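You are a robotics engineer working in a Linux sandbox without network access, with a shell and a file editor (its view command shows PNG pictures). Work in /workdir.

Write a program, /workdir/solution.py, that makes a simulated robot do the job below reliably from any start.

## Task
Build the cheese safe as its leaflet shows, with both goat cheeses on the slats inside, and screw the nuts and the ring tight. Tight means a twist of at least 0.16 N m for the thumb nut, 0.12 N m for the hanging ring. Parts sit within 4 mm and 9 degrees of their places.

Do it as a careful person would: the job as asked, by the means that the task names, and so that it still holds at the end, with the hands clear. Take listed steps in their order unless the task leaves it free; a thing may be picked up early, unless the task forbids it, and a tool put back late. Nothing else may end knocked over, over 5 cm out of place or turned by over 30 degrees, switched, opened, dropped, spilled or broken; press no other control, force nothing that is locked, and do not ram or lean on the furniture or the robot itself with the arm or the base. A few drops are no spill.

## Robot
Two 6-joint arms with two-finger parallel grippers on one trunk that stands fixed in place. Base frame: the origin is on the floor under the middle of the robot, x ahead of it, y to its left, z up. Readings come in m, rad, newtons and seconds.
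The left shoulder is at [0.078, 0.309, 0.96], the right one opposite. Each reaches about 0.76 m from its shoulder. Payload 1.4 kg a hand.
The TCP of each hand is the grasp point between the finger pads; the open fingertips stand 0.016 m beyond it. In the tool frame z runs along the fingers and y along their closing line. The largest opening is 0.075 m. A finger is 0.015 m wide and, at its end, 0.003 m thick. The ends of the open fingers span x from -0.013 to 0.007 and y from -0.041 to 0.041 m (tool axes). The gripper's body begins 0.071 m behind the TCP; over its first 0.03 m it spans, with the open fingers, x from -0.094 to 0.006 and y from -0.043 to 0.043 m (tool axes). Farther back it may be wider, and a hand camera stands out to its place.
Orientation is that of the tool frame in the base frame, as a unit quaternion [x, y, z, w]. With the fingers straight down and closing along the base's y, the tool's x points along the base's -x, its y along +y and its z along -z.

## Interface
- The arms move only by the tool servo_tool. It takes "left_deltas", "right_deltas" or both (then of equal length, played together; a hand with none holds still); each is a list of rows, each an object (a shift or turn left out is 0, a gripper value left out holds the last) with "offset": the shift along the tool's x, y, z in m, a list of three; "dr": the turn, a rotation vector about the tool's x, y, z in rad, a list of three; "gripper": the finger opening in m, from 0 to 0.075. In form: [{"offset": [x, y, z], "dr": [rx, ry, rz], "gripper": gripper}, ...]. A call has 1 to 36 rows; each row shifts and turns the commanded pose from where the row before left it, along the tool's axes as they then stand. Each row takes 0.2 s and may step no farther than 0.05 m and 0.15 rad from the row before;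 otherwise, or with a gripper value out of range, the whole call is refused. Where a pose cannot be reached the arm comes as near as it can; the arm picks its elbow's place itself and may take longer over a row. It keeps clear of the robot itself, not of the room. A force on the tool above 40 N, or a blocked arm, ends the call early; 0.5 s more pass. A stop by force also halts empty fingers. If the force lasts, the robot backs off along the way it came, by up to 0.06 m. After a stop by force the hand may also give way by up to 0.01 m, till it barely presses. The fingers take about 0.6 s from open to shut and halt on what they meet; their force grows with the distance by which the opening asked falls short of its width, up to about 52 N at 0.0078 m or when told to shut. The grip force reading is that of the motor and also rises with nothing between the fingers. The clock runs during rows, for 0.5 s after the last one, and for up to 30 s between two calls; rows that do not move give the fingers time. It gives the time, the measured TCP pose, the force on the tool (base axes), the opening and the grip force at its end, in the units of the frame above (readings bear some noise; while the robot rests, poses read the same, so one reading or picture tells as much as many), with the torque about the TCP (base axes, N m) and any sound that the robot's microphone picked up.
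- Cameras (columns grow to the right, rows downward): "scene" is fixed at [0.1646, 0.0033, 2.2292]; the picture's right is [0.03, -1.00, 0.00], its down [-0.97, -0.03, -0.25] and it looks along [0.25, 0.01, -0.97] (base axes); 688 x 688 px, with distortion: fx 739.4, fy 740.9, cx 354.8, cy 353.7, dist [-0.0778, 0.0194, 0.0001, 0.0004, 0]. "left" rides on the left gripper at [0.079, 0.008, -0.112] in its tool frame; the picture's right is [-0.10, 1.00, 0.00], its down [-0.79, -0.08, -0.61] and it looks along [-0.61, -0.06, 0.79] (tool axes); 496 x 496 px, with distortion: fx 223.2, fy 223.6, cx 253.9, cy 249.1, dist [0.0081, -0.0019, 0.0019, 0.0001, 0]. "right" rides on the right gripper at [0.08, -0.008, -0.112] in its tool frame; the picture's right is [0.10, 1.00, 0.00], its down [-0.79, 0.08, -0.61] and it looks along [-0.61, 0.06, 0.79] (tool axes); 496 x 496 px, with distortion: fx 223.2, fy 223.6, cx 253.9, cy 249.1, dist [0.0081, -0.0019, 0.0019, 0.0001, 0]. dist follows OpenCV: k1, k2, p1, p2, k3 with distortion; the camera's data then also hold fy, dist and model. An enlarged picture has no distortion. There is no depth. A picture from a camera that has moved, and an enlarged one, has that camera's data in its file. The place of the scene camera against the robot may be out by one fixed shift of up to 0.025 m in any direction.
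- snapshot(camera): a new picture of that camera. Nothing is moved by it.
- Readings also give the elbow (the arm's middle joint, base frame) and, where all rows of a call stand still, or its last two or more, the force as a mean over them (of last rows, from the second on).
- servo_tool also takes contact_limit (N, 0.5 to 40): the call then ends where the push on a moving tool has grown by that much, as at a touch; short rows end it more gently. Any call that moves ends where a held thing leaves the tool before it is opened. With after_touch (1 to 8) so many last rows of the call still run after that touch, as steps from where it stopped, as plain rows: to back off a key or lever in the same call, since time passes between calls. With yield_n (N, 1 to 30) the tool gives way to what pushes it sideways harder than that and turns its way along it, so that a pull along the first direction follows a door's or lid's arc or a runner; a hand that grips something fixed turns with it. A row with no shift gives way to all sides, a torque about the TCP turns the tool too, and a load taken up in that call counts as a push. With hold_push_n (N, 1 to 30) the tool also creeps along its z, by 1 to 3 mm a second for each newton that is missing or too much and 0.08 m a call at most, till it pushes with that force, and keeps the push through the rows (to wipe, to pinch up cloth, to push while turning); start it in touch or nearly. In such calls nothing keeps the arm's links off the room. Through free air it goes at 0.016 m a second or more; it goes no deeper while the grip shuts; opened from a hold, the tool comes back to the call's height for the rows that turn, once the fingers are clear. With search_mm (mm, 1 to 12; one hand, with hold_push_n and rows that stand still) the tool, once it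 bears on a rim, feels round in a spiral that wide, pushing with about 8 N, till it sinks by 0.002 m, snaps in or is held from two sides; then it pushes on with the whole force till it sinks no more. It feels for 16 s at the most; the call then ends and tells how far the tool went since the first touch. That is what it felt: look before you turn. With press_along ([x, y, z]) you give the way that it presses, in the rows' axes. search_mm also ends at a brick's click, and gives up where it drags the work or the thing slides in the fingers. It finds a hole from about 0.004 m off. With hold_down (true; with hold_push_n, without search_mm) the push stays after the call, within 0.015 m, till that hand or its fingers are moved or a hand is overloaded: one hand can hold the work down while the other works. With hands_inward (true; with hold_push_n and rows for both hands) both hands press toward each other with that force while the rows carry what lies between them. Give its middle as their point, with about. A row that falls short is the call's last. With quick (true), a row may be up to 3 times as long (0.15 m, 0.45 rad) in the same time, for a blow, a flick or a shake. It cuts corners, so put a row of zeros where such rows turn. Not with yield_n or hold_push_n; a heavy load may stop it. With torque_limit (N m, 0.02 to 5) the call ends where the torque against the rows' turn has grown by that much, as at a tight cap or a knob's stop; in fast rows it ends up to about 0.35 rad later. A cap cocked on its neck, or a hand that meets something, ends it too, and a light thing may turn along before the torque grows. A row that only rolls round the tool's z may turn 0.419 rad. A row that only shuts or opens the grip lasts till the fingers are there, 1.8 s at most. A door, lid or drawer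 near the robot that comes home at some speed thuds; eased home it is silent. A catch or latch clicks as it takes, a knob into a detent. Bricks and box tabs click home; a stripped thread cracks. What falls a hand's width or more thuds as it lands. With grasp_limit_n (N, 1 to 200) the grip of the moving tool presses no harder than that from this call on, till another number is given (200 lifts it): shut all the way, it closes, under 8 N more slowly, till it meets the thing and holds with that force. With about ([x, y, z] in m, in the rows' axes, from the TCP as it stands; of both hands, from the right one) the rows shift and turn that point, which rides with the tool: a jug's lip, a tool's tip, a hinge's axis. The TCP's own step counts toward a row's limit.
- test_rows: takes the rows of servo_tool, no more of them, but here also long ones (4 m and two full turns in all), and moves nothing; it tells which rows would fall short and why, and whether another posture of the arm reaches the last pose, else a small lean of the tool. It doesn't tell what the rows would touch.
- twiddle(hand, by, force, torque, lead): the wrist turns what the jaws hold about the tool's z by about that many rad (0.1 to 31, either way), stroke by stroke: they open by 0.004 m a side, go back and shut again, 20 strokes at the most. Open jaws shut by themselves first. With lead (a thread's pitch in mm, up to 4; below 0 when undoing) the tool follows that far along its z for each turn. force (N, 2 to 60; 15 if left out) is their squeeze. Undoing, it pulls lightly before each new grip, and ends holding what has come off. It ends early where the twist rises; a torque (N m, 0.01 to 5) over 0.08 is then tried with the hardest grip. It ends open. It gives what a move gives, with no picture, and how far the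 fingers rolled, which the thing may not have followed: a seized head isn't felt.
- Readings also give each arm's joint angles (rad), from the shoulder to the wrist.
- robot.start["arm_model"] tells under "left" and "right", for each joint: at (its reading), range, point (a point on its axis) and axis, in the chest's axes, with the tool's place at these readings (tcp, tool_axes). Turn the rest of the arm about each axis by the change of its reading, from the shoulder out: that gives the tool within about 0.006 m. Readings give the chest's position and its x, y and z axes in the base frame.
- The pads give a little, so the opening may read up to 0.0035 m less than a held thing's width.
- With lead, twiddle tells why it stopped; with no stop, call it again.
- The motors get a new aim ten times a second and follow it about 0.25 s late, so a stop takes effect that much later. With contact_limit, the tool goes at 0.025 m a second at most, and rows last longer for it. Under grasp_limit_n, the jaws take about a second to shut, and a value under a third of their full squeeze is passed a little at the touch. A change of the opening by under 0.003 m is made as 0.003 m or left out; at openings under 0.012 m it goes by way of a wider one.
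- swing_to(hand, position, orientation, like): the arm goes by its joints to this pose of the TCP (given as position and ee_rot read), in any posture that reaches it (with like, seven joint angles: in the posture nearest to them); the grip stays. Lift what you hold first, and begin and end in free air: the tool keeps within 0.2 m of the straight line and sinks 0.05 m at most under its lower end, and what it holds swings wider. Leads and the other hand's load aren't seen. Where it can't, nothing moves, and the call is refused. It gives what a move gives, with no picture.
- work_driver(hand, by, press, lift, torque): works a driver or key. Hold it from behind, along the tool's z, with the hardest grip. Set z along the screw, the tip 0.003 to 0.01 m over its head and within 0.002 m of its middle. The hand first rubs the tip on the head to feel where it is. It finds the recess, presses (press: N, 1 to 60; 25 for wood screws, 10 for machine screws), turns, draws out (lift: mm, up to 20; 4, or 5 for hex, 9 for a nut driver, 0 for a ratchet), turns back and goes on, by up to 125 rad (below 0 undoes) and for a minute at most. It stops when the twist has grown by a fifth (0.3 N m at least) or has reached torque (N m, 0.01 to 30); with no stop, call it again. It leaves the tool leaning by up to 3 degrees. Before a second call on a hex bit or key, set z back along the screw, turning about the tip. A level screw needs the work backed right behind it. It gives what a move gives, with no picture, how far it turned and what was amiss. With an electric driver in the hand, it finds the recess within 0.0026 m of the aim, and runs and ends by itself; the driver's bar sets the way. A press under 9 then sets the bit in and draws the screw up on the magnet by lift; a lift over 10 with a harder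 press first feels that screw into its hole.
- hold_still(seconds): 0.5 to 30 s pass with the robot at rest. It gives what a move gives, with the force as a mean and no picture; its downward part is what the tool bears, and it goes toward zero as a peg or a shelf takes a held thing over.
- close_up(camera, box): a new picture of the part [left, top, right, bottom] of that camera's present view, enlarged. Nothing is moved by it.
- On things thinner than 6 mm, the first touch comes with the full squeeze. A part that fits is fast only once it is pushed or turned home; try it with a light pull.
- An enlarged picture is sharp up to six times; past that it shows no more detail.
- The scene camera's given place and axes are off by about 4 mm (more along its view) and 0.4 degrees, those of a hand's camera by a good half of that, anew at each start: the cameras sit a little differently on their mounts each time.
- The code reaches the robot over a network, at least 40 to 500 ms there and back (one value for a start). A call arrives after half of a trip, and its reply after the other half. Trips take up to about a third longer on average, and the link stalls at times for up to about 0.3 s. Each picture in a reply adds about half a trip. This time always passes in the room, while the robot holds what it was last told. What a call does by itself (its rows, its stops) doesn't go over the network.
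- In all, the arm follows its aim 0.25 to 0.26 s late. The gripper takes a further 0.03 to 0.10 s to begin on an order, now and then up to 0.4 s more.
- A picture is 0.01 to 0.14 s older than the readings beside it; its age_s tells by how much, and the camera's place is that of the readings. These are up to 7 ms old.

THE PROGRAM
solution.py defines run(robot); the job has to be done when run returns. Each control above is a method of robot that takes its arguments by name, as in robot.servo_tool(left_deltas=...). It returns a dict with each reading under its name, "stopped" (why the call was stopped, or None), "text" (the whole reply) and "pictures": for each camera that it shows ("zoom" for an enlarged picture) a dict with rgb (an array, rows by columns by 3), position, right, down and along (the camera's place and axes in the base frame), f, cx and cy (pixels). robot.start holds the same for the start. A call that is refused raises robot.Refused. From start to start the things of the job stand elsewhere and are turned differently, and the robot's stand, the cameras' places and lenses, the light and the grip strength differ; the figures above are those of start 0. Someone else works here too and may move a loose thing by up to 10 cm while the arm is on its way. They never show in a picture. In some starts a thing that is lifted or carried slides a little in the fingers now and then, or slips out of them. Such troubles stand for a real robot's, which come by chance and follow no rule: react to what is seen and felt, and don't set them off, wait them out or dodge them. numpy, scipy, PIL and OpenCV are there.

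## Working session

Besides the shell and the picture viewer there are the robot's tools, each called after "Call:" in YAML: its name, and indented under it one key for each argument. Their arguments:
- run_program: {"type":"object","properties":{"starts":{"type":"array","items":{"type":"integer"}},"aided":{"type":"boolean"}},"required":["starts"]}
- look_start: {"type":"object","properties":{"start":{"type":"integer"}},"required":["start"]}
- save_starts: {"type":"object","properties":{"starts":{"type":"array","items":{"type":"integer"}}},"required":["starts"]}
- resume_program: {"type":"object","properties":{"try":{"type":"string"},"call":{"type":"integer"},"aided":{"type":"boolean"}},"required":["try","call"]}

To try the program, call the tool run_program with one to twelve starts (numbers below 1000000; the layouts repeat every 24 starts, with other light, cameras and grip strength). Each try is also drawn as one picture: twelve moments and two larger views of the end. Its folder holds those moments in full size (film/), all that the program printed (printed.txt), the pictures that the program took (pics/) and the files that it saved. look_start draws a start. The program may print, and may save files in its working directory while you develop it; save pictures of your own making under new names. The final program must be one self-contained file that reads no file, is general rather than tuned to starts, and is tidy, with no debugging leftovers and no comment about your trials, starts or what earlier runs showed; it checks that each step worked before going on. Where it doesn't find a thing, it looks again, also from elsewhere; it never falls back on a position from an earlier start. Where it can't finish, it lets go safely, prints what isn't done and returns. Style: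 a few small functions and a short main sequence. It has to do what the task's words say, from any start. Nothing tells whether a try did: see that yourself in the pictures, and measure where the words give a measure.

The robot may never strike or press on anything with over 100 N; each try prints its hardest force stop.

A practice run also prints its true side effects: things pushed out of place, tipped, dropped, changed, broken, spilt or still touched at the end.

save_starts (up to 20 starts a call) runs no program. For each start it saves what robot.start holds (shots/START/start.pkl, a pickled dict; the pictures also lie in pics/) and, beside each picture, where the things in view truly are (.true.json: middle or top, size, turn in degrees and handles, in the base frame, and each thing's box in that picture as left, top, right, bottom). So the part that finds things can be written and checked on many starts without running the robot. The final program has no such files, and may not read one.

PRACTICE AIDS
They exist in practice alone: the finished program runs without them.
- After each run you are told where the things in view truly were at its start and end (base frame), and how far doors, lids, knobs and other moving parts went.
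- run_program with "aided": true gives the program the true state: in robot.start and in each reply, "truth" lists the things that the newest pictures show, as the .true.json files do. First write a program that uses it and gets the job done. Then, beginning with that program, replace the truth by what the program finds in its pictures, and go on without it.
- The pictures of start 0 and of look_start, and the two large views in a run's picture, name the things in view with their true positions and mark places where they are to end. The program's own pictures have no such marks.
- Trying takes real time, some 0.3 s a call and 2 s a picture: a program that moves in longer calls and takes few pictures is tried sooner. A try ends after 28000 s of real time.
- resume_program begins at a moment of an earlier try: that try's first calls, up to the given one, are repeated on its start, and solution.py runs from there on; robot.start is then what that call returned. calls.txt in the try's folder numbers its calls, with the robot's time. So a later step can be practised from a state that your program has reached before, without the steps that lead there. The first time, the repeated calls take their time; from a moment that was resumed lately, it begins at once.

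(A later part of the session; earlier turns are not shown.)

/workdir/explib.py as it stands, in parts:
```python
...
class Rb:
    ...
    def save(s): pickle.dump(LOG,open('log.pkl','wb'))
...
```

Call:
run_program:
  starts: [216,217,223,224,226,227,228,233,234,236,237,238]

```text
start 216: the program ran to its end; ended at 3179 s after 1471 calls; force stops 0; side effects: none; picture: runs/039_start216/film.png
truly, at the start (base frame, m): grooved post middle [0.51, -0.37, 0.79], turned -33.0 degrees; gauze panel middle [0.67, -0.245, 0.793], turned 0.0 degrees; oak slat middle [0.539, 0.501, 0.746], turned 73.0 degrees; grooved post middle [0.504, -0.221, 0.79], turned 21.0 degrees; gauze panel middle [0.67, -0.295, 0.793], turned 0.0 degrees; oak slat middle [0.429, 0.35, 0.746], turned -65.0 degrees; grooved post middle [0.792, -0.421, 0.79], turned -42.0 degrees; gauze panel middle [0.67, -0.345, 0.793], turned 0.0 degrees; oak slat middle [0.46, 0.291, 0.746], turned -92.0 degrees; grooved post middle [0.525, -0.469, 0.79], turned -130.0 degrees; gauze panel middle [0.67, -0.395, 0.793], turned 0.0 degrees; oak slat middle [0.452, 0.261, 0.746], turned -89.0 degrees; small goat cheese middle [0.45, 0.192, 0.757], turned -99.0 degrees; small goat cheese middle [0.459, -0.006, 0.757], turned 61.0 degrees; cheese safe roof middle [0.695, 0.301, 0.758], turned 111.0 degrees; thumb nut middle [0.518, 0.098, 0.747], turned -15.0 degrees
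truly, at the end (base frame, m): gauze panel middle [0.472, -0.129, 0.809], turned -1.0 degrees; oak slat middle [0.472, -0.068, 0.772], turned 89.0 degrees; oak slat middle [0.471, -0.101, 0.772], turned -91.0 degrees; oak slat middle [0.472, -0.034, 0.772], turned -91.0 degrees; oak slat middle [0.473, -0.001, 0.772], turned -91.0 degrees; small goat cheese middle [0.473, -0.018, 0.795], turned -176.0 degrees; small goat cheese middle [0.472, -0.083, 0.795], turned 41.0 degrees; cheese safe roof middle [0.471, -0.051, 0.878], turned 88.0 degrees; thumb nut middle [0.55, 0.026, 0.879], turned 37.0 degrees; thumb nut middle [0.394, 0.028, 0.879], turned 111.0 degrees; thumb nut middle [0.547, -0.13, 0.879], turned 37.0 degrees; thumb nut middle [0.391, -0.127, 0.879], turned 47.0 degrees; hanging ring middle [0.471, -0.051, 0.914], turned 96.0 degrees
The cheese safe is built.

start 217: the program ran to its end; ended at 3763 s after 1694 calls; force stops 0; side effects: none; picture: runs/039_start217/film.png
truly, at the start (base frame, m): grooved post middle [0.619, -0.576, 0.79], turned -76.0 degrees; gauze panel middle [0.47, -0.395, 0.793], turned 0.0 degrees; oak slat middle [0.254, 0.173, 0.746], turned -97.0 degrees; grooved post middle [0.308, -0.425, 0.79], turned 13.0 degrees; gauze panel middle [0.47, -0.445, 0.793], turned 0.0 degrees; oak slat middle [0.352, 0.253, 0.746], turned 19.0 degrees; grooved post middle [0.199, -0.325, 0.79], turned -126.0 degrees; gauze panel middle [0.47, -0.495, 0.793], turned 0.0 degrees; oak slat middle [0.224, -0.034, 0.746], turned 174.0 degrees; grooved post middle [0.298, -0.529, 0.79], turned 117.0 degrees; gauze panel middle [0.47, -0.545, 0.793], turned 0.0 degrees; oak slat middle [0.243, -0.193, 0.746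], turned 32.0 degrees; small goat cheese middle [0.329, 0.043, 0.757], turned 123.0 degrees; small goat cheese middle [0.312, -0.058, 0.757], turned -89.0 degrees; cheese safe roof middle [0.519, 0.107, 0.758], turned -91.0 degrees; thumb nut middle [0.241, -0.51, 0.747], turned 179.0 degrees
truly, at the end (base frame, m): grooved post middle [0.619, -0.576, 0.79], turned -76.0 degrees; gauze panel middle [0.47, -0.395, 0.793], turned 0.0 degrees; oak slat middle [0.254, 0.173, 0.746], turned -97.0 degrees; grooved post middle [0.308, -0.425, 0.79], turned 13.0 degrees; gauze panel middle [0.47, -0.445, 0.793], turned 0.0 degrees; oak slat middle [0.352, 0.253, 0.746], turned 19.0 degrees; grooved post middle [0.199, -0.325, 0.79], turned -126.0 degrees; gauze panel middle [0.47, -0.495, 0.793], turned 0.0 degrees; oak slat middle [0.224, -0.034, 0.746], turned 174.0 degrees; grooved post middle [0.298, -0.529, 0.79], turned 117.0 degrees; gauze panel middle [0.47, -0.545, 0.793], turned 0.0 degrees; oak slat middle [0.243, -0.193, 0.746], turned 32.0 degrees; small goat cheese middle [0.329, 0.043, 0.757], turned 123.0 degrees; small goat cheese middle [0.312, -0.058, 0.757], turned -89.0 degrees; cheese safe roof middle [0.519, 0.107, 0.758], turned -91.0 degrees; thumb nut middle [0.241, -0.51, 0.747], turned 179.0 degrees
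Giving up: a slat is not found. Not done: slat, cheese, post, panel, roof, nut, ring.

start 223: the program ran to its end; ended at 2882 s after 1195 calls; force stops 0; side effects: none; picture: runs/039_start223/film.png
truly, at the start (base frame, m): grooved post middle [0.434, -0.206, 0.79], turned 81.0 degrees; gauze panel middle [0.62, -0.345, 0.793], turned 0.0 degrees; oak slat middle [0.432, 0.048, 0.746], turned 111.0 degrees; grooved post middle [0.4, -0.268, 0.79], turned 101.0 degrees; gauze panel middle [0.62, -0.395, 0.793], turned 0.0 degrees; oak slat middle [0.483, 0.361, 0.746], turned 91.0 degrees; grooved post middle [0.374, -0.521, 0.79], turned -94.0 degrees; gauze panel middle [0.62, -0.445, 0.793], turned 0.0 degrees; oak slat middle [0.561, 0.163, 0.746], turned 19.0 degrees; grooved post middle [0.693, -0.555, 0.79], turned 158.0 degrees; gauze panel middle [0.62, -0.495, 0.793], turned 0.0 degrees; oak slat middle [0.425, 0.173, 0.746], turned -109.0 degrees; small goat cheese middle [0.4, 0.261, 0.757], turned -49.0 degrees; small goat cheese middle [0.41, -0.047, 0.757], turned -177.0 degrees; cheese safe roof middle [0.741, 0.18, 0.758], turned -82.0 degrees; thumb nut middle [0.347, -0.05, 0.747], turned 133.0 degrees
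truly, at the end (base frame, m): grooved post middle [0.333, -0.226, 0.81], turned -2.0 degrees; gauze panel middle [0.409, -0.229, 0.809], turned -3.0 degrees; oak slat middle [0.413, -0.169, 0.772], turned 87.0 degrees; grooved post middle [0.488, -0.233, 0.81], turned 87.0 degrees; gauze panel middle [0.492, -0.155, 0.809], turned 87.0 degrees; oak slat middle [0.415, -0.135, 0.772], turned 87.0 degrees; gauze panel middle [0.417, -0.073, 0.809], turned -2.0 degrees; oak slat middle [0.411, -0.201, 0.772], turned 88.0 degrees; grooved post middle [0.495, -0.077, 0.81], turned 178.0 degrees; gauze panel middle [0.336, -0.148, 0.809], turned 88.0 degrees; oak slat middle [0.416, -0.102, 0.772], turned -93.0 degrees; small goat cheese middle [0.413, -0.184, 0.795], turned -76.0 degrees; small goat cheese middle [0.414, -0.119, 0.795], turned -85.0 degrees; cheese safe roof middle [0.413, -0.152, 0.878], turned -92.0 degrees; thumb nut middle [0.34, -0.071, 0.879], turned -68.0 degrees; thumb nut middle [0.496, -0.077, 0.879], turned 42.0 degrees
The cheese safe is built.

start 224: the program ran to its end; ended at 2695 s after 1105 calls; force stops 0; side effects: none; picture: runs/039_start224/film.png
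truly, at the start (base frame, m): grooved post middle [0.624, -0.188, 0.79], turned 175.0 degrees; gauze panel middle [0.62, -0.245, 0.793], turned 0.0 degrees; oak slat middle [0.357, 0.279, 0.746], turned 11.0 degrees; grooved post middle [0.5, -0.492, 0.79], turned 69.0 degrees; gauze panel middle [0.62, -0.295, 0.793], turned 0.0 degrees; oak slat middle [0.439, 0.467, 0.746], turned 97.0 degrees; grooved post middle [0.398, -0.162, 0.79], turned -144.0 degrees; gauze panel middle [0.62, -0.345, 0.793], turned 0.0 degrees; oak slat middle [0.502, 0.333, 0.746], turned -84.0 degrees; grooved post middle [0.387, -0.232, 0.79], turned 153.0 degrees; gauze panel middle [0.62, -0.395, 0.793], turned 0.0 degrees; oak slat middle [0.461, 0.392, 0.746], turned -111.0 degrees; small goat cheese middle [0.432, 0.229, 0.757], turned -156.0 degrees; small goat cheese middle [0.405, 0.028, 0.757], turned -111.0 degrees; cheese safe roof middle [0.592, 0.2, 0.758], turned -85.0 degrees; thumb nut middle [0.351, 0.184, 0.747], turned 164.0 degrees
truly, at the end (base frame, m): grooved post middle [0.49, 0.029, 0.81], turned 180.0 degrees; gauze panel middle [0.412, 0.029, 0.809], turned 1.0 degrees; oak slat middle [0.412, 0.0, 0.772], turned 90.0 degrees; oak slat middle [0.412, -0.033, 0.772], turned 90.0 degrees; oak slat middle [0.413, -0.067, 0.772], turned -90.0 degrees; oak slat middle [0.414, -0.1, 0.772], turned -90.0 degrees; small goat cheese middle [0.411, -0.016, 0.795], turned 161.0 degrees; small goat cheese middle [0.413, -0.083, 0.795], turned 115.0 degrees; cheese safe roof middle [0.413, -0.049, 0.878], turned -90.0 degrees; thumb nut middle [0.491, 0.029, 0.879], turned 93.0 degrees; thumb nut middle [0.492, -0.127, 0.879], turned -68.0 degrees; thumb nut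 middle [0.336, -0.128, 0.879], turned -24.0 degrees; thumb nut middle [0.335, 0.028, 0.879], turned -76.0 degrees; hanging ring middle [0.413, -0.048, 0.914], turned 103.0 degrees
The cheese safe is built.

start 226: the program ran to its end; ended at 2564 s after 1112 calls; force stops 0; side effects: none; picture: runs/039_start226/film.png
truly, at the start (base frame, m): grooved post middle [0.429, -0.253, 0.79], turned 71.0 degrees; gauze panel middle [0.62, -0.295, 0.793], turned 0.0 degrees; oak slat middle [0.425, 0.367, 0.746], turned 117.0 degrees; grooved post middle [0.388, -0.154, 0.79], turned 91.0 degrees; gauze panel middle [0.62, -0.345, 0.793], turned 0.0 degrees; oak slat middle [0.634, 0.326, 0.746], turned -122.0 degrees; grooved post middle [0.57, -0.261, 0.79], turned 22.0 degrees; gauze panel middle [0.62, -0.395, 0.793], turned 0.0 degrees; oak slat middle [0.423, 0.297, 0.746], turned -84.0 degrees; grooved post middle [0.456, -0.454, 0.79], turned 137.0 degrees; gauze panel middle [0.62, -0.445, 0.793], turned 0.0 degrees; oak slat middle [0.421, 0.219, 0.746], turned -80.0 degrees; small goat cheese middle [0.415, 0.118, 0.757], turned -66.0 degrees; small goat cheese middle [0.428, 0.017, 0.757], turned -92.0 degrees; cheese safe roof middle [0.605, 0.131, 0.758], turned -95.0 degrees; thumb nut middle [0.434, -0.093, 0.747], turned -77.0 degrees
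truly, at the end (base frame, m): grooved post middle [0.34, -0.177, 0.81], turned 0.0 degrees; gauze panel middle [0.418, -0.177, 0.809], turned 0.0 degrees; oak slat middle [0.416, -0.082, 0.772], turned 90.0 degrees; grooved post middle [0.496, -0.021, 0.81], turned 180.0 degrees; gauze panel middle [0.494, -0.099, 0.809], turned 89.0 degrees; grooved post middle [0.34, -0.021, 0.81], turned -94.0 degrees; gauze panel middle [0.419, -0.022, 0.809], turned 0.0 degrees; oak slat middle [0.419, -0.116, 0.772], turned -90.0 degrees; grooved post middle [0.495, -0.177, 0.81], turned 92.0 degrees; gauze panel middle [0.34, -0.099, 0.809], turned 90.0 degrees; oak slat middle [0.417, -0.049, 0.772], turned -90.0 degrees; small goat cheese middle [0.419, -0.132, 0.795], turned -66.0 degrees; small goat cheese middle [0.417, -0.065, 0.795], turned 103.0 degrees; cheese safe roof middle [0.419, -0.098, 0.878], turned -90.0 degrees; thumb nut middle [0.495, -0.177, 0.879], turned 66.0 degrees; thumb nut middle [0.496, -0.021, 0.879], turned 160.0 degrees
The cheese safe is built.

start 227: the program ran to its end; ended at 2730 s after 1194 calls; force stops 0; side effects: none; picture: runs/039_start227/film.png
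truly, at the start (base frame, m): grooved post middle [0.473, -0.191, 0.79], turned -99.0 degrees; gauze panel middle [0.62, -0.195, 0.793], turned 0.0 degrees; oak slat middle [0.41, 0.479, 0.746], turned -5.0 degrees; grooved post middle [0.707, -0.15, 0.79], turned 76.0 degrees; gauze panel middle [0.62, -0.245, 0.793], turned 0.0 degrees; oak slat middle [0.512, 0.41, 0.746], turned -82.0 degrees; grooved post middle [0.514, -0.397, 0.79], turned -97.0 degrees; gauze panel middle [0.62, -0.295, 0.793], turned 0.0 degrees; oak slat middle [0.454, 0.351, 0.746], turned -100.0 degrees; grooved post middle [0.781, -0.337, 0.79], turned -167.0 degrees; gauze panel middle [0.62, -0.345, 0.793], turned 0.0 degrees; oak slat middle [0.446, 0.293, 0.746], turned -99.0 degrees; small goat cheese middle [0.403, 0.218, 0.757], turned -33.0 degrees; small goat cheese middle [0.388, 0.096, 0.757], turned -78.0 degrees; cheese safe roof middle [0.656, 0.246, 0.758], turned -91.0 degrees; thumb nut middle [0.53, -0.155, 0.747], turned -38.0 degrees
truly, at the end (base frame, m): grooved post middle [0.492, 0.077, 0.81], turned -180.0 degrees; gauze panel middle [0.338, 0.001, 0.809], turned 89.0 degrees; oak slat middle [0.415, 0.018, 0.772], turned -90.0 degrees; gauze panel middle [0.492, 0.0, 0.809], turned 90.0 degrees; oak slat middle [0.414, -0.05, 0.772], turned -90.0 degrees; grooved post middle [0.492, -0.078, 0.81], turned 91.0 degrees; gauze panel middle [0.414, -0.078, 0.809], turned -1.0 degrees; oak slat middle [0.417, -0.016, 0.772], turned -90.0 degrees; grooved post middle [0.338, 0.079, 0.81], turned -88.0 degrees; gauze panel middle [0.415, 0.078, 0.809], turned -1.0 degrees; oak slat middle [0.416, 0.05, 0.772], turned -90.0 degrees; small goat cheese middle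 [0.415, -0.031, 0.795], turned -43.0 degrees; small goat cheese middle [0.414, 0.035, 0.795], turned -57.0 degrees; cheese safe roof middle [0.415, 0.0, 0.878], turned 180.0 degrees; thumb nut middle [0.337, 0.079, 0.879], turned 15.0 degrees; thumb nut middle [0.336, -0.077, 0.879], turned -85.0 degrees
The cheese safe is built.

start 228: the program ran to its end; ended at 2835 s after 1190 calls; force stops 0; side effects: none; picture: runs/039_start228/film.png
truly, at the start (base frame, m): grooved post middle [0.459, -0.305, 0.79], turned -50.0 degrees; gauze panel middle [0.62, -0.145, 0.793], turned 0.0 degrees; oak slat middle [0.408, 0.379, 0.746], turned 90.0 degrees; grooved post middle [0.519, -0.398, 0.79], turned -110.0 degrees; gauze panel middle [0.62, -0.195, 0.793], turned 0.0 degrees; oak slat middle [0.485, 0.573, 0.746], turned -74.0 degrees; grooved post middle [0.625, -0.083, 0.79], turned 38.0 degrees; gauze panel middle [0.62, -0.245, 0.793], turned 0.0 degrees; oak slat middle [0.462, 0.231, 0.746], turned -13.0 degrees; grooved post middle [0.574, -0.394, 0.79], turned -83.0 degrees; gauze panel middle [0.62, -0.295, 0.793], turned 0.0 degrees; oak slat middle [0.417, 0.34, 0.746], turned -97.0 degrees; small goat cheese middle [0.374, 0.251, 0.757], turned 112.0 degrees; small goat cheese middle [0.351, 0.113, 0.757], turned -10.0 degrees; cheese safe roof middle [0.627, 0.364, 0.758], turned -73.0 degrees; thumb nut middle [0.415, 0.113, 0.747], turned -140.0 degrees
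truly, at the end (base frame, m): grooved post middle [0.491, -0.033, 0.81], turned 87.0 degrees; oak slat middle [0.417, 0.032, 0.772], turned 88.0 degrees; grooved post middle [0.335, -0.026, 0.81], turned -1.0 degrees; gauze panel middle [0.419, 0.127, 0.809], turned -2.0 degrees; oak slat middle [0.415, -0.001, 0.772], turned -93.0 degrees; grooved post middle [0.497, 0.124, 0.81], turned 175.0 degrees; gauze panel middle [0.413, -0.029, 0.809], turned -3.0 degrees; oak slat middle [0.418, 0.098, 0.772], turned -93.0 degrees; grooved post middle [0.342, 0.13, 0.81], turned -91.0 degrees; gauze panel middle [0.494, 0.044, 0.809], turned 88.0 degrees; oak slat middle [0.417, 0.065, 0.772], turned -93.0 degrees; small goat cheese middle [0.416, 0.081, 0.795], turned 50.0 degrees; small goat cheese middle [0.413, 0.014, 0.795], turned -72.0 degrees; cheese safe roof middle [0.415, 0.049, 0.878], turned -93.0 degrees; thumb nut middle [0.342, 0.13, 0.879], turned -160.0 degrees; thumb nut middle [0.498, 0.123, 0.879], turned -7.0 degrees
The cheese safe is built.

start 233: the program ran to its end; ended at 2826 s after 1260 calls; force stops 1, the hardest at 40 N; side effects: none; picture: runs/039_start233/film.png
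truly, at the start (base frame, m): grooved post middle [0.509, -0.215, 0.79], turned -161.0 degrees; gauze panel middle [0.62, -0.245, 0.793], turned 0.0 degrees; oak slat middle [0.382, 0.375, 0.746], turned 30.0 degrees; grooved post middle [0.723, -0.38, 0.79], turned 100.0 degrees; gauze panel middle [0.62, -0.295, 0.793], turned 0.0 degrees; oak slat middle [0.53, 0.454, 0.746], turned -104.0 degrees; grooved post middle [0.45, -0.259, 0.79], turned -70.0 degrees; gauze panel middle [0.62, -0.345, 0.793], turned 0.0 degrees; oak slat middle [0.427, 0.289, 0.746], turned -96.0 degrees; grooved post middle [0.407, -0.346, 0.79], turned -147.0 degrees; gauze panel middle [0.62, -0.395, 0.793], turned 0.0 degrees; oak slat middle [0.425, 0.235, 0.746], turned -92.0 degrees; small goat cheese middle [0.425, 0.172, 0.757], turned -164.0 degrees; small goat cheese middle [0.396, 0.055, 0.757], turned -115.0 degrees; cheese safe roof middle [0.631, 0.252, 0.758], turned -113.0 degrees; thumb nut middle [0.432, -0.206, 0.747], turned 166.0 degrees
truly, at the end (base frame, m): grooved post middle [0.5, 0.03, 0.81], turned 180.0 degrees; gauze panel middle [0.424, -0.126, 0.809], turned 1.0 degrees; oak slat middle [0.423, -0.032, 0.772], turned 91.0 degrees; grooved post middle [0.503, -0.126, 0.81], turned 89.0 degrees; gauze panel middle [0.502, -0.048, 0.809], turned 91.0 degrees; oak slat middle [0.424, -0.099, 0.772], turned -89.0 degrees; grooved post middle [0.346, -0.127, 0.81], turned 1.0 degrees; gauze panel middle [0.42, 0.028, 0.809], turned 1.0 degrees; oak slat middle [0.423, 0.0, 0.772], turned -89.0 degrees; grooved post middle [0.343, 0.027, 0.81], turned -90.0 degrees; gauze panel middle [0.345, -0.05, 0.809], turned 91.0 degrees; oak slat middle [0.424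, -0.066, 0.772], turned -89.0 degrees; small goat cheese middle [0.421, -0.017, 0.795], turned 3.0 degrees; small goat cheese middle [0.424, -0.081, 0.795], turned 62.0 degrees; cheese safe roof middle [0.424, -0.048, 0.878], turned -179.0 degrees; thumb nut middle [0.344, 0.028, 0.879], turned -71.0 degrees
The cheese safe is built.

start 234: the program ran to its end; ended at 2892 s after 1436 calls; force stops 0; side effects: none; picture: runs/039_start234/film.png
truly, at the start (base frame, m): grooved post middle [0.489, -0.339, 0.79], turned -29.0 degrees; gauze panel middle [0.62, -0.345, 0.793], turned 0.0 degrees; oak slat middle [0.589, 0.354, 0.746], turned -6.0 degrees; grooved post middle [0.512, -0.292, 0.79], turned -92.0 degrees; gauze panel middle [0.62, -0.395, 0.793], turned 0.0 degrees; oak slat middle [0.415, 0.144, 0.746], turned -88.0 degrees; grooved post middle [0.38, -0.527, 0.79], turned -128.0 degrees; gauze panel middle [0.62, -0.445, 0.793], turned 0.0 degrees; oak slat middle [0.405, 0.105, 0.746], turned -94.0 degrees; grooved post middle [0.417, -0.254, 0.79], turned 34.0 degrees; gauze panel middle [0.62, -0.495, 0.793], turned 0.0 degrees; oak slat middle [0.494, 0.053, 0.746], turned 178.0 degrees; small goat cheese middle [0.396, 0.343, 0.757], turned 99.0 degrees; small goat cheese middle [0.386, -0.034, 0.757], turned -114.0 degrees; cheese safe roof middle [0.622, 0.14, 0.758], turned -92.0 degrees; thumb nut middle [0.367, -0.103, 0.747], turned 8.0 degrees
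truly, at the end (base frame, m): grooved post middle [0.346, -0.068, 0.81], turned -92.0 degrees; oak slat middle [0.418, -0.198, 0.772], turned 87.0 degrees; oak slat middle [0.423, -0.1, 0.772], turned -92.0 degrees; grooved post middle [0.502, -0.075, 0.81], turned 177.0 degrees; oak slat middle [0.42, -0.166, 0.772], turned -93.0 degrees; oak slat middle [0.421, -0.133, 0.772], turned -92.0 degrees; small goat cheese middle [0.422, -0.115, 0.795], turned 48.0 degrees; small goat cheese middle [0.418, -0.182, 0.795], turned -175.0 degrees; cheese safe roof middle [0.42, -0.148, 0.878], turned -92.0 degrees; thumb nut middle [0.346, -0.068, 0.879], turned -63.0 degrees; thumb nut middle [0.502, -0.074, 0.879], turned 92.0 degrees; thumb nut middle [0.34, -0.224, 0.879], turned -22.0 degrees; thumb nut middle [0.495, -0.23, 0.879], turned -166.0 degrees; hanging ring middle [0.42, -0.148, 0.914], turned 12.0 degrees
The cheese safe is built.

start 236: the program ran to its end; ended at 2604 s after 1187 calls; force stops 0; side effects: none; picture: runs/039_start236/film.png
truly, at the start (base frame, m): grooved post middle [0.349, -0.393, 0.79], turned -136.0 degrees; gauze panel middle [0.62, -0.345, 0.793], turned 0.0 degrees; oak slat middle [0.681, 0.263, 0.746], turned -142.0 degrees; grooved post middle [0.489, -0.518, 0.79], turned -36.0 degrees; gauze panel middle [0.62, -0.395, 0.793], turned 0.0 degrees; oak slat middle [0.384, 0.261, 0.746], turned -79.0 degrees; grooved post middle [0.673, -0.287, 0.79], turned 145.0 degrees; gauze panel middle [0.62, -0.445, 0.793], turned 0.0 degrees; oak slat middle [0.412, 0.328, 0.746], turned 80.0 degrees; grooved post middle [0.36, -0.328, 0.79], turned -44.0 degrees; gauze panel middle [0.62, -0.495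, 0.793], turned 0.0 degrees; oak slat middle [0.485, 0.032, 0.746], turned 166.0 degrees; small goat cheese middle [0.402, 0.069, 0.757], turned 3.0 degrees; small goat cheese middle [0.421, -0.091, 0.757], turned -19.0 degrees; cheese safe roof middle [0.62, 0.091, 0.758], turned -91.0 degrees; thumb nut middle [0.362, -0.208, 0.747], turned -45.0 degrees
truly, at the end (base frame, m): grooved post middle [0.498, -0.073, 0.81], turned -177.0 degrees; gauze panel middle [0.498, -0.151, 0.809], turned 89.0 degrees; grooved post middle [0.495, -0.229, 0.81], turned 88.0 degrees; gauze panel middle [0.421, -0.073, 0.809], turned -1.0 degrees; oak slat middle [0.421, -0.1, 0.772], turned -91.0 degrees; grooved post middle [0.343, -0.071, 0.81], turned -92.0 degrees; gauze panel middle [0.417, -0.228, 0.809], turned -1.0 degrees; oak slat middle [0.418, -0.134, 0.772], turned 89.0 degrees; grooved post middle [0.34, -0.227, 0.81], turned -2.0 degrees; gauze panel middle [0.342, -0.15, 0.809], turned 89.0 degrees; oak slat middle [0.416, -0.167, 0.772], turned 89.0 degrees; small goat cheese middle [0.419, -0.181, 0.795], turned -56.0 degrees; small goat cheese middle [0.418, -0.117, 0.795], turned 132.0 degrees; cheese safe roof middle [0.419, -0.15, 0.878], turned -91.0 degrees; thumb nut middle [0.498, -0.073, 0.879], turned -132.0 degrees; thumb nut middle [0.342, -0.071, 0.879], turned -50.0 degrees
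The cheese safe is built.

start 237: the program ran to its end; ended at 2584 s after 1163 calls; force stops 0; side effects: none; picture: runs/039_start237/film.png
truly, at the start (base frame, m): grooved post middle [0.423, -0.309, 0.79], turned 40.0 degrees; gauze panel middle [0.62, -0.245, 0.793], turned 0.0 degrees; oak slat middle [0.559, 0.358, 0.746], turned 91.0 degrees; grooved post middle [0.746, -0.073, 0.79], turned 98.0 degrees; gauze panel middle [0.62, -0.295, 0.793], turned 0.0 degrees; oak slat middle [0.357, 0.156, 0.746], turned -9.0 degrees; grooved post middle [0.722, -0.136, 0.79], turned -130.0 degrees; gauze panel middle [0.62, -0.345, 0.793], turned 0.0 degrees; oak slat middle [0.43, 0.299, 0.746], turned -92.0 degrees; grooved post middle [0.373, -0.177, 0.79], turned 74.0 degrees; gauze panel middle [0.62, -0.395, 0.793], turned 0.0 degrees; oak slat middle [0.412, 0.493, 0.746], turned 151.0 degrees; small goat cheese middle [0.431, 0.21, 0.757], turned 124.0 degrees; small goat cheese middle [0.429, 0.117, 0.757], turned -76.0 degrees; cheese safe roof middle [0.626, 0.188, 0.758], turned -164.0 degrees; thumb nut middle [0.43, -0.189, 0.747], turned 101.0 degrees
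truly, at the end (base frame, m): grooved post middle [0.499, -0.123, 0.81], turned 91.0 degrees; gauze panel middle [0.422, -0.124, 0.809], turned 1.0 degrees; oak slat middle [0.418, -0.098, 0.772], turned 91.0 degrees; grooved post middle [0.34, 0.029, 0.81], turned -88.0 degrees; gauze panel middle [0.497, -0.047, 0.809], turned 92.0 degrees; oak slat middle [0.418, 0.002, 0.772], turned 91.0 degrees; gauze panel middle [0.418, 0.031, 0.809], turned 1.0 degrees; oak slat middle [0.419, -0.031, 0.772], turned -88.0 degrees; grooved post middle [0.343, -0.127, 0.81], turned 1.0 degrees; gauze panel middle [0.342, -0.05, 0.809], turned 91.0 degrees; oak slat middle [0.42, -0.065, 0.772], turned 92.0 degrees; small goat cheese middle [0.417, -0.015, 0.795], turned 83.0 degrees; small goat cheese middle [0.419, -0.082, 0.795], turned -73.0 degrees; cheese safe roof middle [0.419, -0.048, 0.878], turned -179.0 degrees; thumb nut middle [0.339, 0.029, 0.879], turned 102.0 degrees; thumb nut middle [0.498, -0.124, 0.879], turned -15.0 degrees
The cheese safe is built.

start 238: the program ran to its end; ended at 2911 s after 1146 calls; force stops 0; side effects: none; picture: runs/039_start238/film.png
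truly, at the start (base frame, m): grooved post middle [0.361, -0.206, 0.79], turned 28.0 degrees; gauze panel middle [0.62, -0.345, 0.793], turned 0.0 degrees; oak slat middle [0.585, 0.312, 0.746], turned -68.0 degrees; grooved post middle [0.508, -0.446, 0.79], turned 98.0 degrees; gauze panel middle [0.62, -0.395, 0.793], turned 0.0 degrees; oak slat middle [0.46, 0.232, 0.746], turned -17.0 degrees; grooved post middle [0.401, -0.399, 0.79], turned -58.0 degrees; gauze panel middle [0.62, -0.445, 0.793], turned 0.0 degrees; oak slat middle [0.359, 0.336, 0.746], turned -167.0 degrees; grooved post middle [0.375, -0.339, 0.79], turned -45.0 degrees; gauze panel middle [0.62, -0.495, 0.793], turned 0.0 degrees; oak slat middle [0.398, 0.129, 0.746], turned -113.0 degrees; small goat cheese middle [0.451, 0.025, 0.757], turned -98.0 degrees; small goat cheese middle [0.363, 0.001, 0.757], turned -119.0 degrees; cheese safe roof middle [0.602, 0.132, 0.758], turned -91.0 degrees; thumb nut middle [0.614, -0.005, 0.747], turned -179.0 degrees
truly, at the end (base frame, m): grooved post middle [0.338, -0.072, 0.81], turned -85.0 degrees; oak slat middle [0.419, -0.167, 0.772], turned -91.0 degrees; oak slat middle [0.418, -0.133, 0.772], turned -91.0 degrees; grooved post middle [0.338, -0.227, 0.81], turned -2.0 degrees; oak slat middle [0.42, -0.199, 0.772], turned -90.0 degrees; grooved post middle [0.494, -0.073, 0.81], turned -178.0 degrees; gauze panel middle [0.339, -0.149, 0.809], turned 90.0 degrees; oak slat middle [0.419, -0.1, 0.772], turned -91.0 degrees; small goat cheese middle [0.421, -0.118, 0.795], turned -23.0 degrees; small goat cheese middle [0.419, -0.183, 0.795], turned -178.0 degrees; cheese safe roof middle [0.417, -0.149, 0.878], turned -91.0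 degrees; thumb nut middle [0.338, -0.071, 0.879], turned -176.0 degrees; thumb nut middle [0.493, -0.228, 0.879], turned -11.0 degrees; thumb nut middle [0.494, -0.072, 0.879], turned -127.0 degrees; thumb nut middle [0.337, -0.227, 0.879], turned -146.0 degrees; hanging ring middle [0.417, -0.149, 0.914], turned 11.0 degrees
The cheese safe is built.
```

```bash
cd /workdir; ls runs/039_start217; cat runs/039_start217/printed.txt | head; ls runs/039_start217/pics | wc -l; head -60 runs/039_start217/calls.txt | cut -c1-200
```

```text
calls.txt
film
film.png
pics
printed.txt
solution.py
Giving up: a slat is not found. Not done: slat, cheese, post, panel, roof, nut, ring.
3002
1 6.4 s servo_tool
2 10.4 s servo_tool
3 10.5 s close_up
4 11.4 s close_up
5 12.1 s close_up
6 16.8 s close_up
7 18.7 s close_up
8 20.9 s close_up
9 25.3 s close_up
10 27.7 s close_up
11 28.3 s close_up
12 29.0 s close_up
13 29.6 s close_up
14 33.0 s close_up
15 35.4 s close_up
16 37.2 s close_up
17 37.5 s close_up
18 40.5 s close_up
19 40.8 s close_up
20 42.9 s close_up
21 45.9 s close_up
22 46.0 s close_up
23 46.2 s close_up
24 52.9 s servo_tool
25 53.0 s close_up
26 56.1 s close_up
27 63.1 s close_up
28 63.5 s close_up
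29 64.3 s close_up
30 70.5 s servo_tool
31 70.5 s close_up
32 75.8 s close_up
33 76.4 s close_up
34 76.9 s close_up
35 77.7 s close_up
36 78.5 s close_up
37 79.8 s close_up
38 81.1 s close_up
39 84.2 s close_up
40 87.4 s servo_tool
41 87.5 s close_up
42 89.0 s close_up
43 90.2 s close_up
44 91.5 s close_up
45 93.5 s close_up
46 93.7 s close_up
47 95.8 s close_up
48 95.9 s close_up
49 103.6 s servo_tool
50 110.5 s servo_tool
51 110.6 s close_up
52 113.1 s servo_tool
53 113.1 s close_up
54 113.7 s close_up
55 114.5 s close_up
56 116.5 s close_up
57 117.7 s close_up
58 118.2 s close_up
59 119.5 s close_up
60 119.9 s close_up
```

View /workdir/runs/039_start217/film.png

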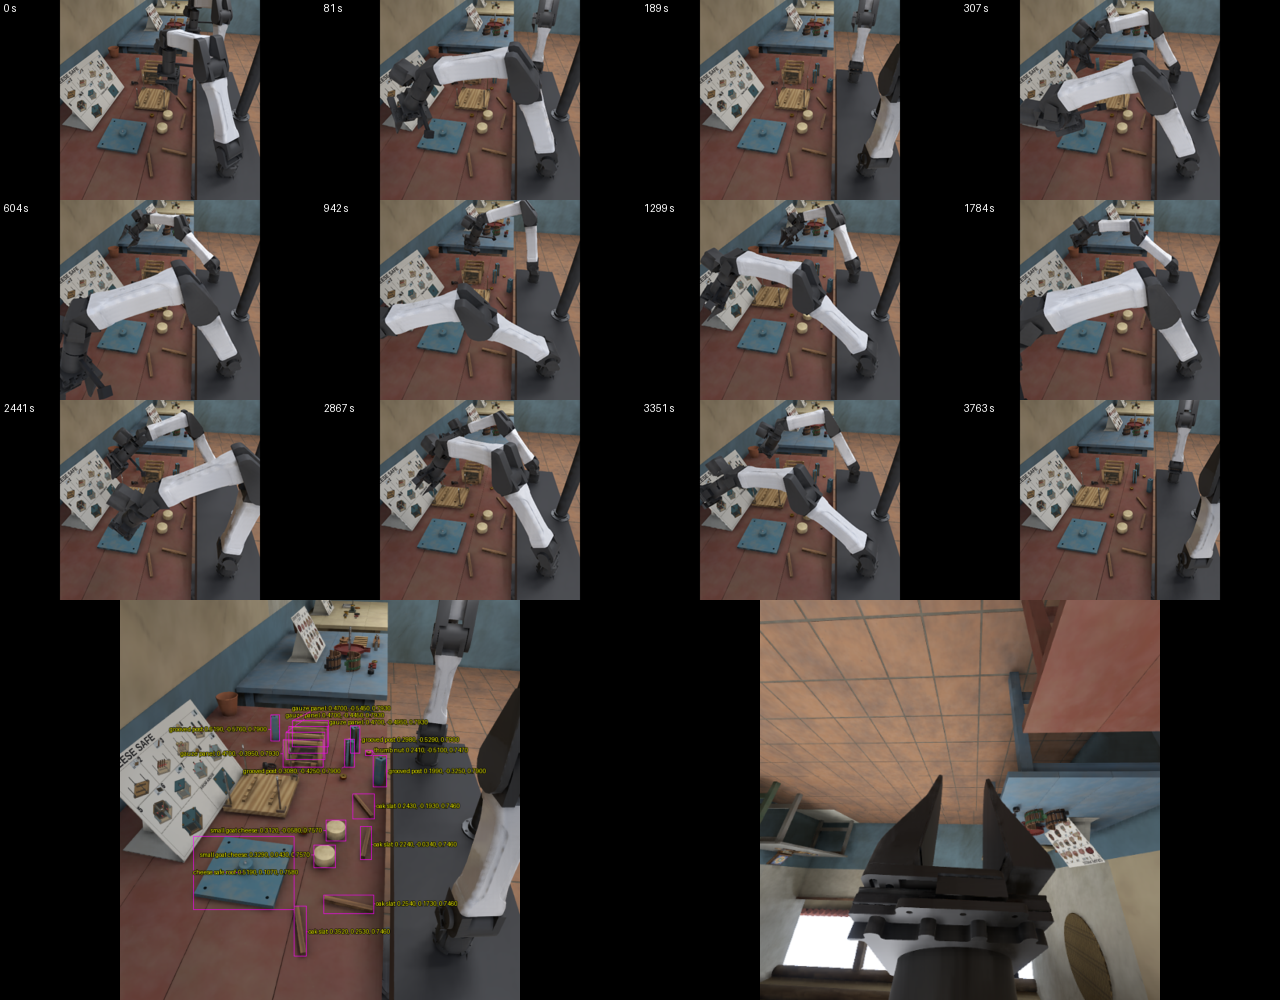

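```bash
cd /workdir; export OMP_NUM_THREADS=1 OPENBLAS_NUM_THREADS=1; python3 -c "
from PIL import Image, ImageDraw
S=[216,223,224,226,227,228,233,234,236,237,238]
M=Image.new('RGB',(4*460,3*460))
for i,s in enumerate(S):
    im=Image.open(f'runs/039_start{s}/film.png').convert('RGB').crop((120,600,520,1000)).resize((460,460),Image.LANCZOS)
    ImageDraw.Draw(im).text((5,5),str(s),fill=(255,255,255))
    M.paste(im,((i%4)*460,(i//4)*460))
M.save('tmp/ends039.png')
"; ls runs/039_start217/pics | head -12; wc -l src/*; cat src/e_find.py
```

```text
000_left.json
000_left.png
000_right.json
000_right.png
000_scene.json
000_scene.png
004_zoom.json
004_zoom.png
005_zoom.json
005_zoom.png
006_zoom.json
006_zoom.png
   205 src/a_geom.py
   278 src/b_shapes.py
   319 src/c_vision.py
   138 src/d_arm.py
   160 src/e_find.py
   120 src/f_ways.py
   182 src/g_grips.py
   225 src/h_cell.py
   163 src/i_survey.py
   246 src/j_carry.py
    92 src/k_base.py
   149 src/l_screw.py
   106 src/m_fetch.py
   114 src/y_job.py
    12 src/z_main.py
  2509 total
# ---------------------------------------------------------------- finding parts

def resting(kind, *turns):
    """How a part lies on the table after these turns, against a flat frame under its middle."""
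    shape, T = SHAPES[kind], functools.reduce(np.matmul, [turn(v) for v in turns], np.eye(4))
    return shifted(T, -np.r_[carry(T, shape.middle)[:2], carry(T, shape.corners)[:, 2].min()])


# For each kind: its colour, and its ways to lie with the turns to try (step and span, in degrees).
LOOKS = dict(
    roof=(BLUE, [(resting("roof"), 5, 90)]),
    base=(WOOD, [(resting("base"), 5, 90)]),
    rack=(WOOD, [(resting("rack"), 5, 180)]),
    leaflet=(PAPER, [(resting("leaflet", -48 * DEG * EZ), 6, 100)]),
    post=(BLUE, [(resting("post"), 18, 360), (resting("post", np.pi / 2 * EY), 8, 180)]),
    cheese=(CREAM, [(resting("cheese"), 360, 360), (resting("cheese", np.pi / 2 * EY), 15, 180)]),
    slat=(WOOD, [(resting("slat"), 4, 180)]),
    nut=(BRASS, [(resting("nut"), 360, 360), (resting("nut", np.pi / 2 * EY), 30, 360), (resting("nut", np.pi * EY), 360, 360)]),
    ring=(DARK, [(resting("ring", -106.2 * DEG * EX), 15, 360), (resting("ring"), 20, 180)]),
    panel=(WOOD, [(resting("panel", np.pi / 2 * EX), 6, 180)]))
# Moves after which a part looks much the same.
VARIANTS = dict(base=np.array([np.eye(4), turn(np.pi / 2 * EZ)]), rack=np.array([pose((0, y, 0)) for y in (0, 0.05, -0.05)]))


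def on_table(shift_mm, turn_deg):
    return spread(vec(shift_mm, shift_mm, 0.25), vec(0.2, 0.2, turn_deg))


def table_bounds(view, bodies):
    """How far ahead of the robot the table begins, and where it ends to the right and to the left."""
    def beginning(points, level):
        """The number of the column of points in which the table's colour begins; hidden points don't count."""
        pixels = view.project(points)
        shown = view.inside(pixels) & (cast(robot, view.T[:3, 3], view.rays(pixels))[2].reshape(pixels.shape[:2]) < 0)
        columns = zip(view.colours(view.sample(pixels))[..., TABLE].T, shown.T)
        share = np.array([np.percentile(like[seen], 65) if seen.sum() > 5 else -1 for like, seen in columns])
        return np.cumsum(np.where(share < 0, -0.01, share - level * np.percentile(share, 85))).argmin()

    def grid(xs, ys):
        return np.stack(np.meshgrid(xs, ys, TABLE_Z), -1)[:, :, 0]

    robot, xs, ys = [body for body in bodies if body.kind == "robot"], np.arange(0.1, 0.6, MM), np.arange(0.75, 0.3, -3 * MM)
    ends = [side * ys[beginning(grid(np.arange(0.38, 0.85, 0.01), side * ys).swapaxes(0, 1), 0.7)] for side in SIGNS]
    return xs[beginning(grid(xs, np.arange(ends[0] + 0.02, ends[1] - 0.02, 0.005)), 0.8)], *ends


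def unexplained(cell, view, colour):
    """For each pixel: how much it has this colour without a known body being the reason, and whether one covers it."""
    bodies = [body for body in cell.bodies() if body is not cell.floor or colour != BRASS]
    _, _, colours, owners = render(view, bodies, 2)
    opaque = np.array([body.kind in ("robot", "leaflet") for body in bodies] + [False])[owners]
    reason = opaque | (owners >= 0) & ((colours == colour) | (colours == OTHER))

    def grown(mask, by):
        return cv2.dilate(cv2.resize(mask.astype(np.uint8), (view.size,) * 2), np.ones((by, by))) > 0

    return view.like[..., colour].astype(np.float32) * ~grown(reason, 3), grown(owners >= 0, 1)


def template(view, shape, T, colour):
    """Pixel offsets on a shape and just round it, from the pixel of its middle."""
    centre, corners = view.project(carry(T, shape.middle)), view.project(carry(T, shape.corners))
    step = max(np.sqrt(np.prod(np.ptp(corners, axis=0))) / 28, 1.0)
    grid = np.stack(np.meshgrid(*[np.arange(a - 3 * step, b + 3 * step, step) for a, b in zip(corners.min(0), corners.max(0))]), -1)
    depth, colours = shape.cast(carry(inverse(T), view.T[:3, 3]), view.rays(grid) @ T[:3, :3])
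    on = (np.isfinite(depth) & (colours == colour)).reshape(grid.shape[:2])
    around = (cv2.dilate(on.astype(np.uint8), np.ones((5, 5))) > 0) & ~np.isfinite(depth).reshape(on.shape)
    return [np.round(grid[mask] - centre).astype(int) for mask in (on, around)]


def proposals(cell, view, kind, level=TABLE_Z):
    """Poses at which a part of this kind, lying on that level, would explain the picture's colours; the best first."""
    (colour, rests), shape, found = LOOKS[kind], SHAPES[kind], []
    like, covered = unexplained(cell, view, colour)
    tile = view.size // (8 if shape.reach < 0.1 else 4)
    inner, plain = np.where(covered, np.maximum(like, 0.35), like), np.uint8(like > 0.6)

    def mean(picture, pixels):
        return cv2.remap(picture, pixels.astype(np.int16), None, cv2.INTER_NEAREST, borderMode=cv2.BORDER_REPLICATE).mean(1)

    for (rest, step, span), corner in itertools.product(rests, itertools.product(range(0, view.size, tile), repeat=2)):
        height = level + carry(rest, shape.middle)[2]
        spot = view.on_level(vec(*corner) + tile / 2, height)[0]
        if not (0.05 < spot[0] < 1.15 and abs(spot[1]) < 0.85):
            continue
        size = view.scale(spot) * np.sort(shape.high - shape.low)[1]
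        seeds = corner + np.stack(np.meshgrid(*[np.arange(0, tile, max(int(size / 16), 2))] * 2), -1).reshape(-1, 2)
        about = seeds[:, None] + RANDOM.normal(0, size / 4, (24, 2)).astype(int)
        seeds = seeds[(mean(like, about) > 0.42) | (mean(plain, about) > 0.2)]
        for yaw in np.arange(0, span, step) * DEG if len(seeds) else ():
            on, around = template(view, shape, flat(*spot[:2], yaw, level) @ rest, colour)
            scores = mean(inner, seeds[:, None] + on) - mean(like, seeds[:, None] + around)
            odds = 1.0 if rest is rests[0][0] else 0.8
            found.append((scores.max() * odds, flat(*view.on_level(seeds[scores.argmax()], height)[0, :2], yaw, level) @ rest))
    kept = []
    for score, T in sorted(found, key=lambda entry: -entry[0]):
        new = all(np.abs(difference(T, other) / spread(20, 40)).max() > 1 for _, other in kept)
        if score > 0.22 and len(kept) < 12 and new and cell.edge - 0.06 < T[0, 3] < 1.05:
            kept.append((score, T))
    return kept


def try_pose(cell, view, body, T, leaning):
    """Fits a body that is not known yet from one guess. Gives the merit and the filter's state, and undoes the fit."""
    belief, bodies, before, results = cell.belief, cell.bodies() + [body], cell.belief.state(), []
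    belief.put(body, T, None, on_table(3 + 70 * body.shape.reach, 5) + leaning)
    belief.nudge(rough_step(belief, [view], [body], bodies, alone=True))
    for rough in body.T @ VARIANTS.get(body.kind, np.eye(4)[None]):
        belief.restore(before)
        belief.put(body, rough, None, spread(20, 3) if body.kind == "leaflet" else on_table(40, 12) + leaning)
        pairs, body.grooves = fit(belief, [view], [body], bodies, 3 * MM + 0.05 * body.shape.reach), np.zeros(4)
        if body.kind == "post" and read_grooves(belief, view, body, bodies):
            belief.loosen(body, on_table(5, 10) + leaning / 2)
            pairs = fit(belief, [view], [body], bodies, 3 * MM)
        results.append(((merit(pairs, [view], body, bodies) or 0) * stands_free(body, body.T, cell.things), belief.state()))
    belief.restore(before)
    return best_of(results)


def best_of(results):
    return max(results, key=lambda result: result[0])


def confirm(cell, camera, body, T, least):
    """Fits a body to a close picture round a proposed pose; it stays there if edges and colours agree."""
    view = camera.zoom(carry(T, body.shape.corners * 1.15))
    score, state = try_pose(cell, view, body, T, 0)
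    if 0.55 < score < 1.35:
        middle, level = carry(T, body.shape.middle), TABLE_Z + table_gaps(body.shape, T)
        near = [other for _, other in proposals(cell, view, body.kind, level) if np.linalg.norm(carry(other, body.shape.middle) - middle) < 0.025]
        score, state = best_of([(score, state)] + [try_pose(cell, view, body, other, 0) for other in near[:4]])
        if 0.75 < score < 1.25:
            leaning = [try_pose(cell, view, body, other, spread((0, 0, 3), (5, 5, 0))) for other in [T] + near[:2]]
            score, state = best_of([(score, state)] + [(other - 0.15, state) for other, state in leaning])
    trace("confirm", body.kind, round(score, 2))
    if score > least:
        cell.belief.restore(state)
    return score > least


def stands_free(body, T, others):
    """Whether a body at this pose would leave the others their room and, unless it is held, have something under it."""
    depths = [other.shape.distance(carry(inverse(other.T) @ T, body.shape.skin)) for other in others]
    borne = body.parent or min([table_gaps(body.shape, T)] + [depth.min() for depth in depths]) < 7 * MM
    return bool(borne) and all((depth < 1.5 * MM).mean() < 0.3 and (depth < -MM).mean() < 0.15 for depth in depths)


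def find(cell, view, missing, least=1.27, level=TABLE_Z):
    """Looks in one picture for the bodies that are missing, the plainest first; those that fit with this merit join the known ones."""
    for plain, kind in itertools.product((0.55, 0.25), LOOKS):
        wanted, refused = [body for body in missing if body.kind == kind and body not in cell.things], 0
        for score, T in proposals(cell, view, kind, level) if wanted else ():
            if wanted and score > plain - 2 * SHAPES[kind].reach and refused < 3 and stands_free(wanted[-1], T, cell.things):
                if confirm(cell, view.camera, wanted[-1], T, least if kind in SEATS else 1.08):
                    cell.things.append(wanted.pop())
                else:
                    refused += 1
                trace("find", kind, round(score, 2))
```

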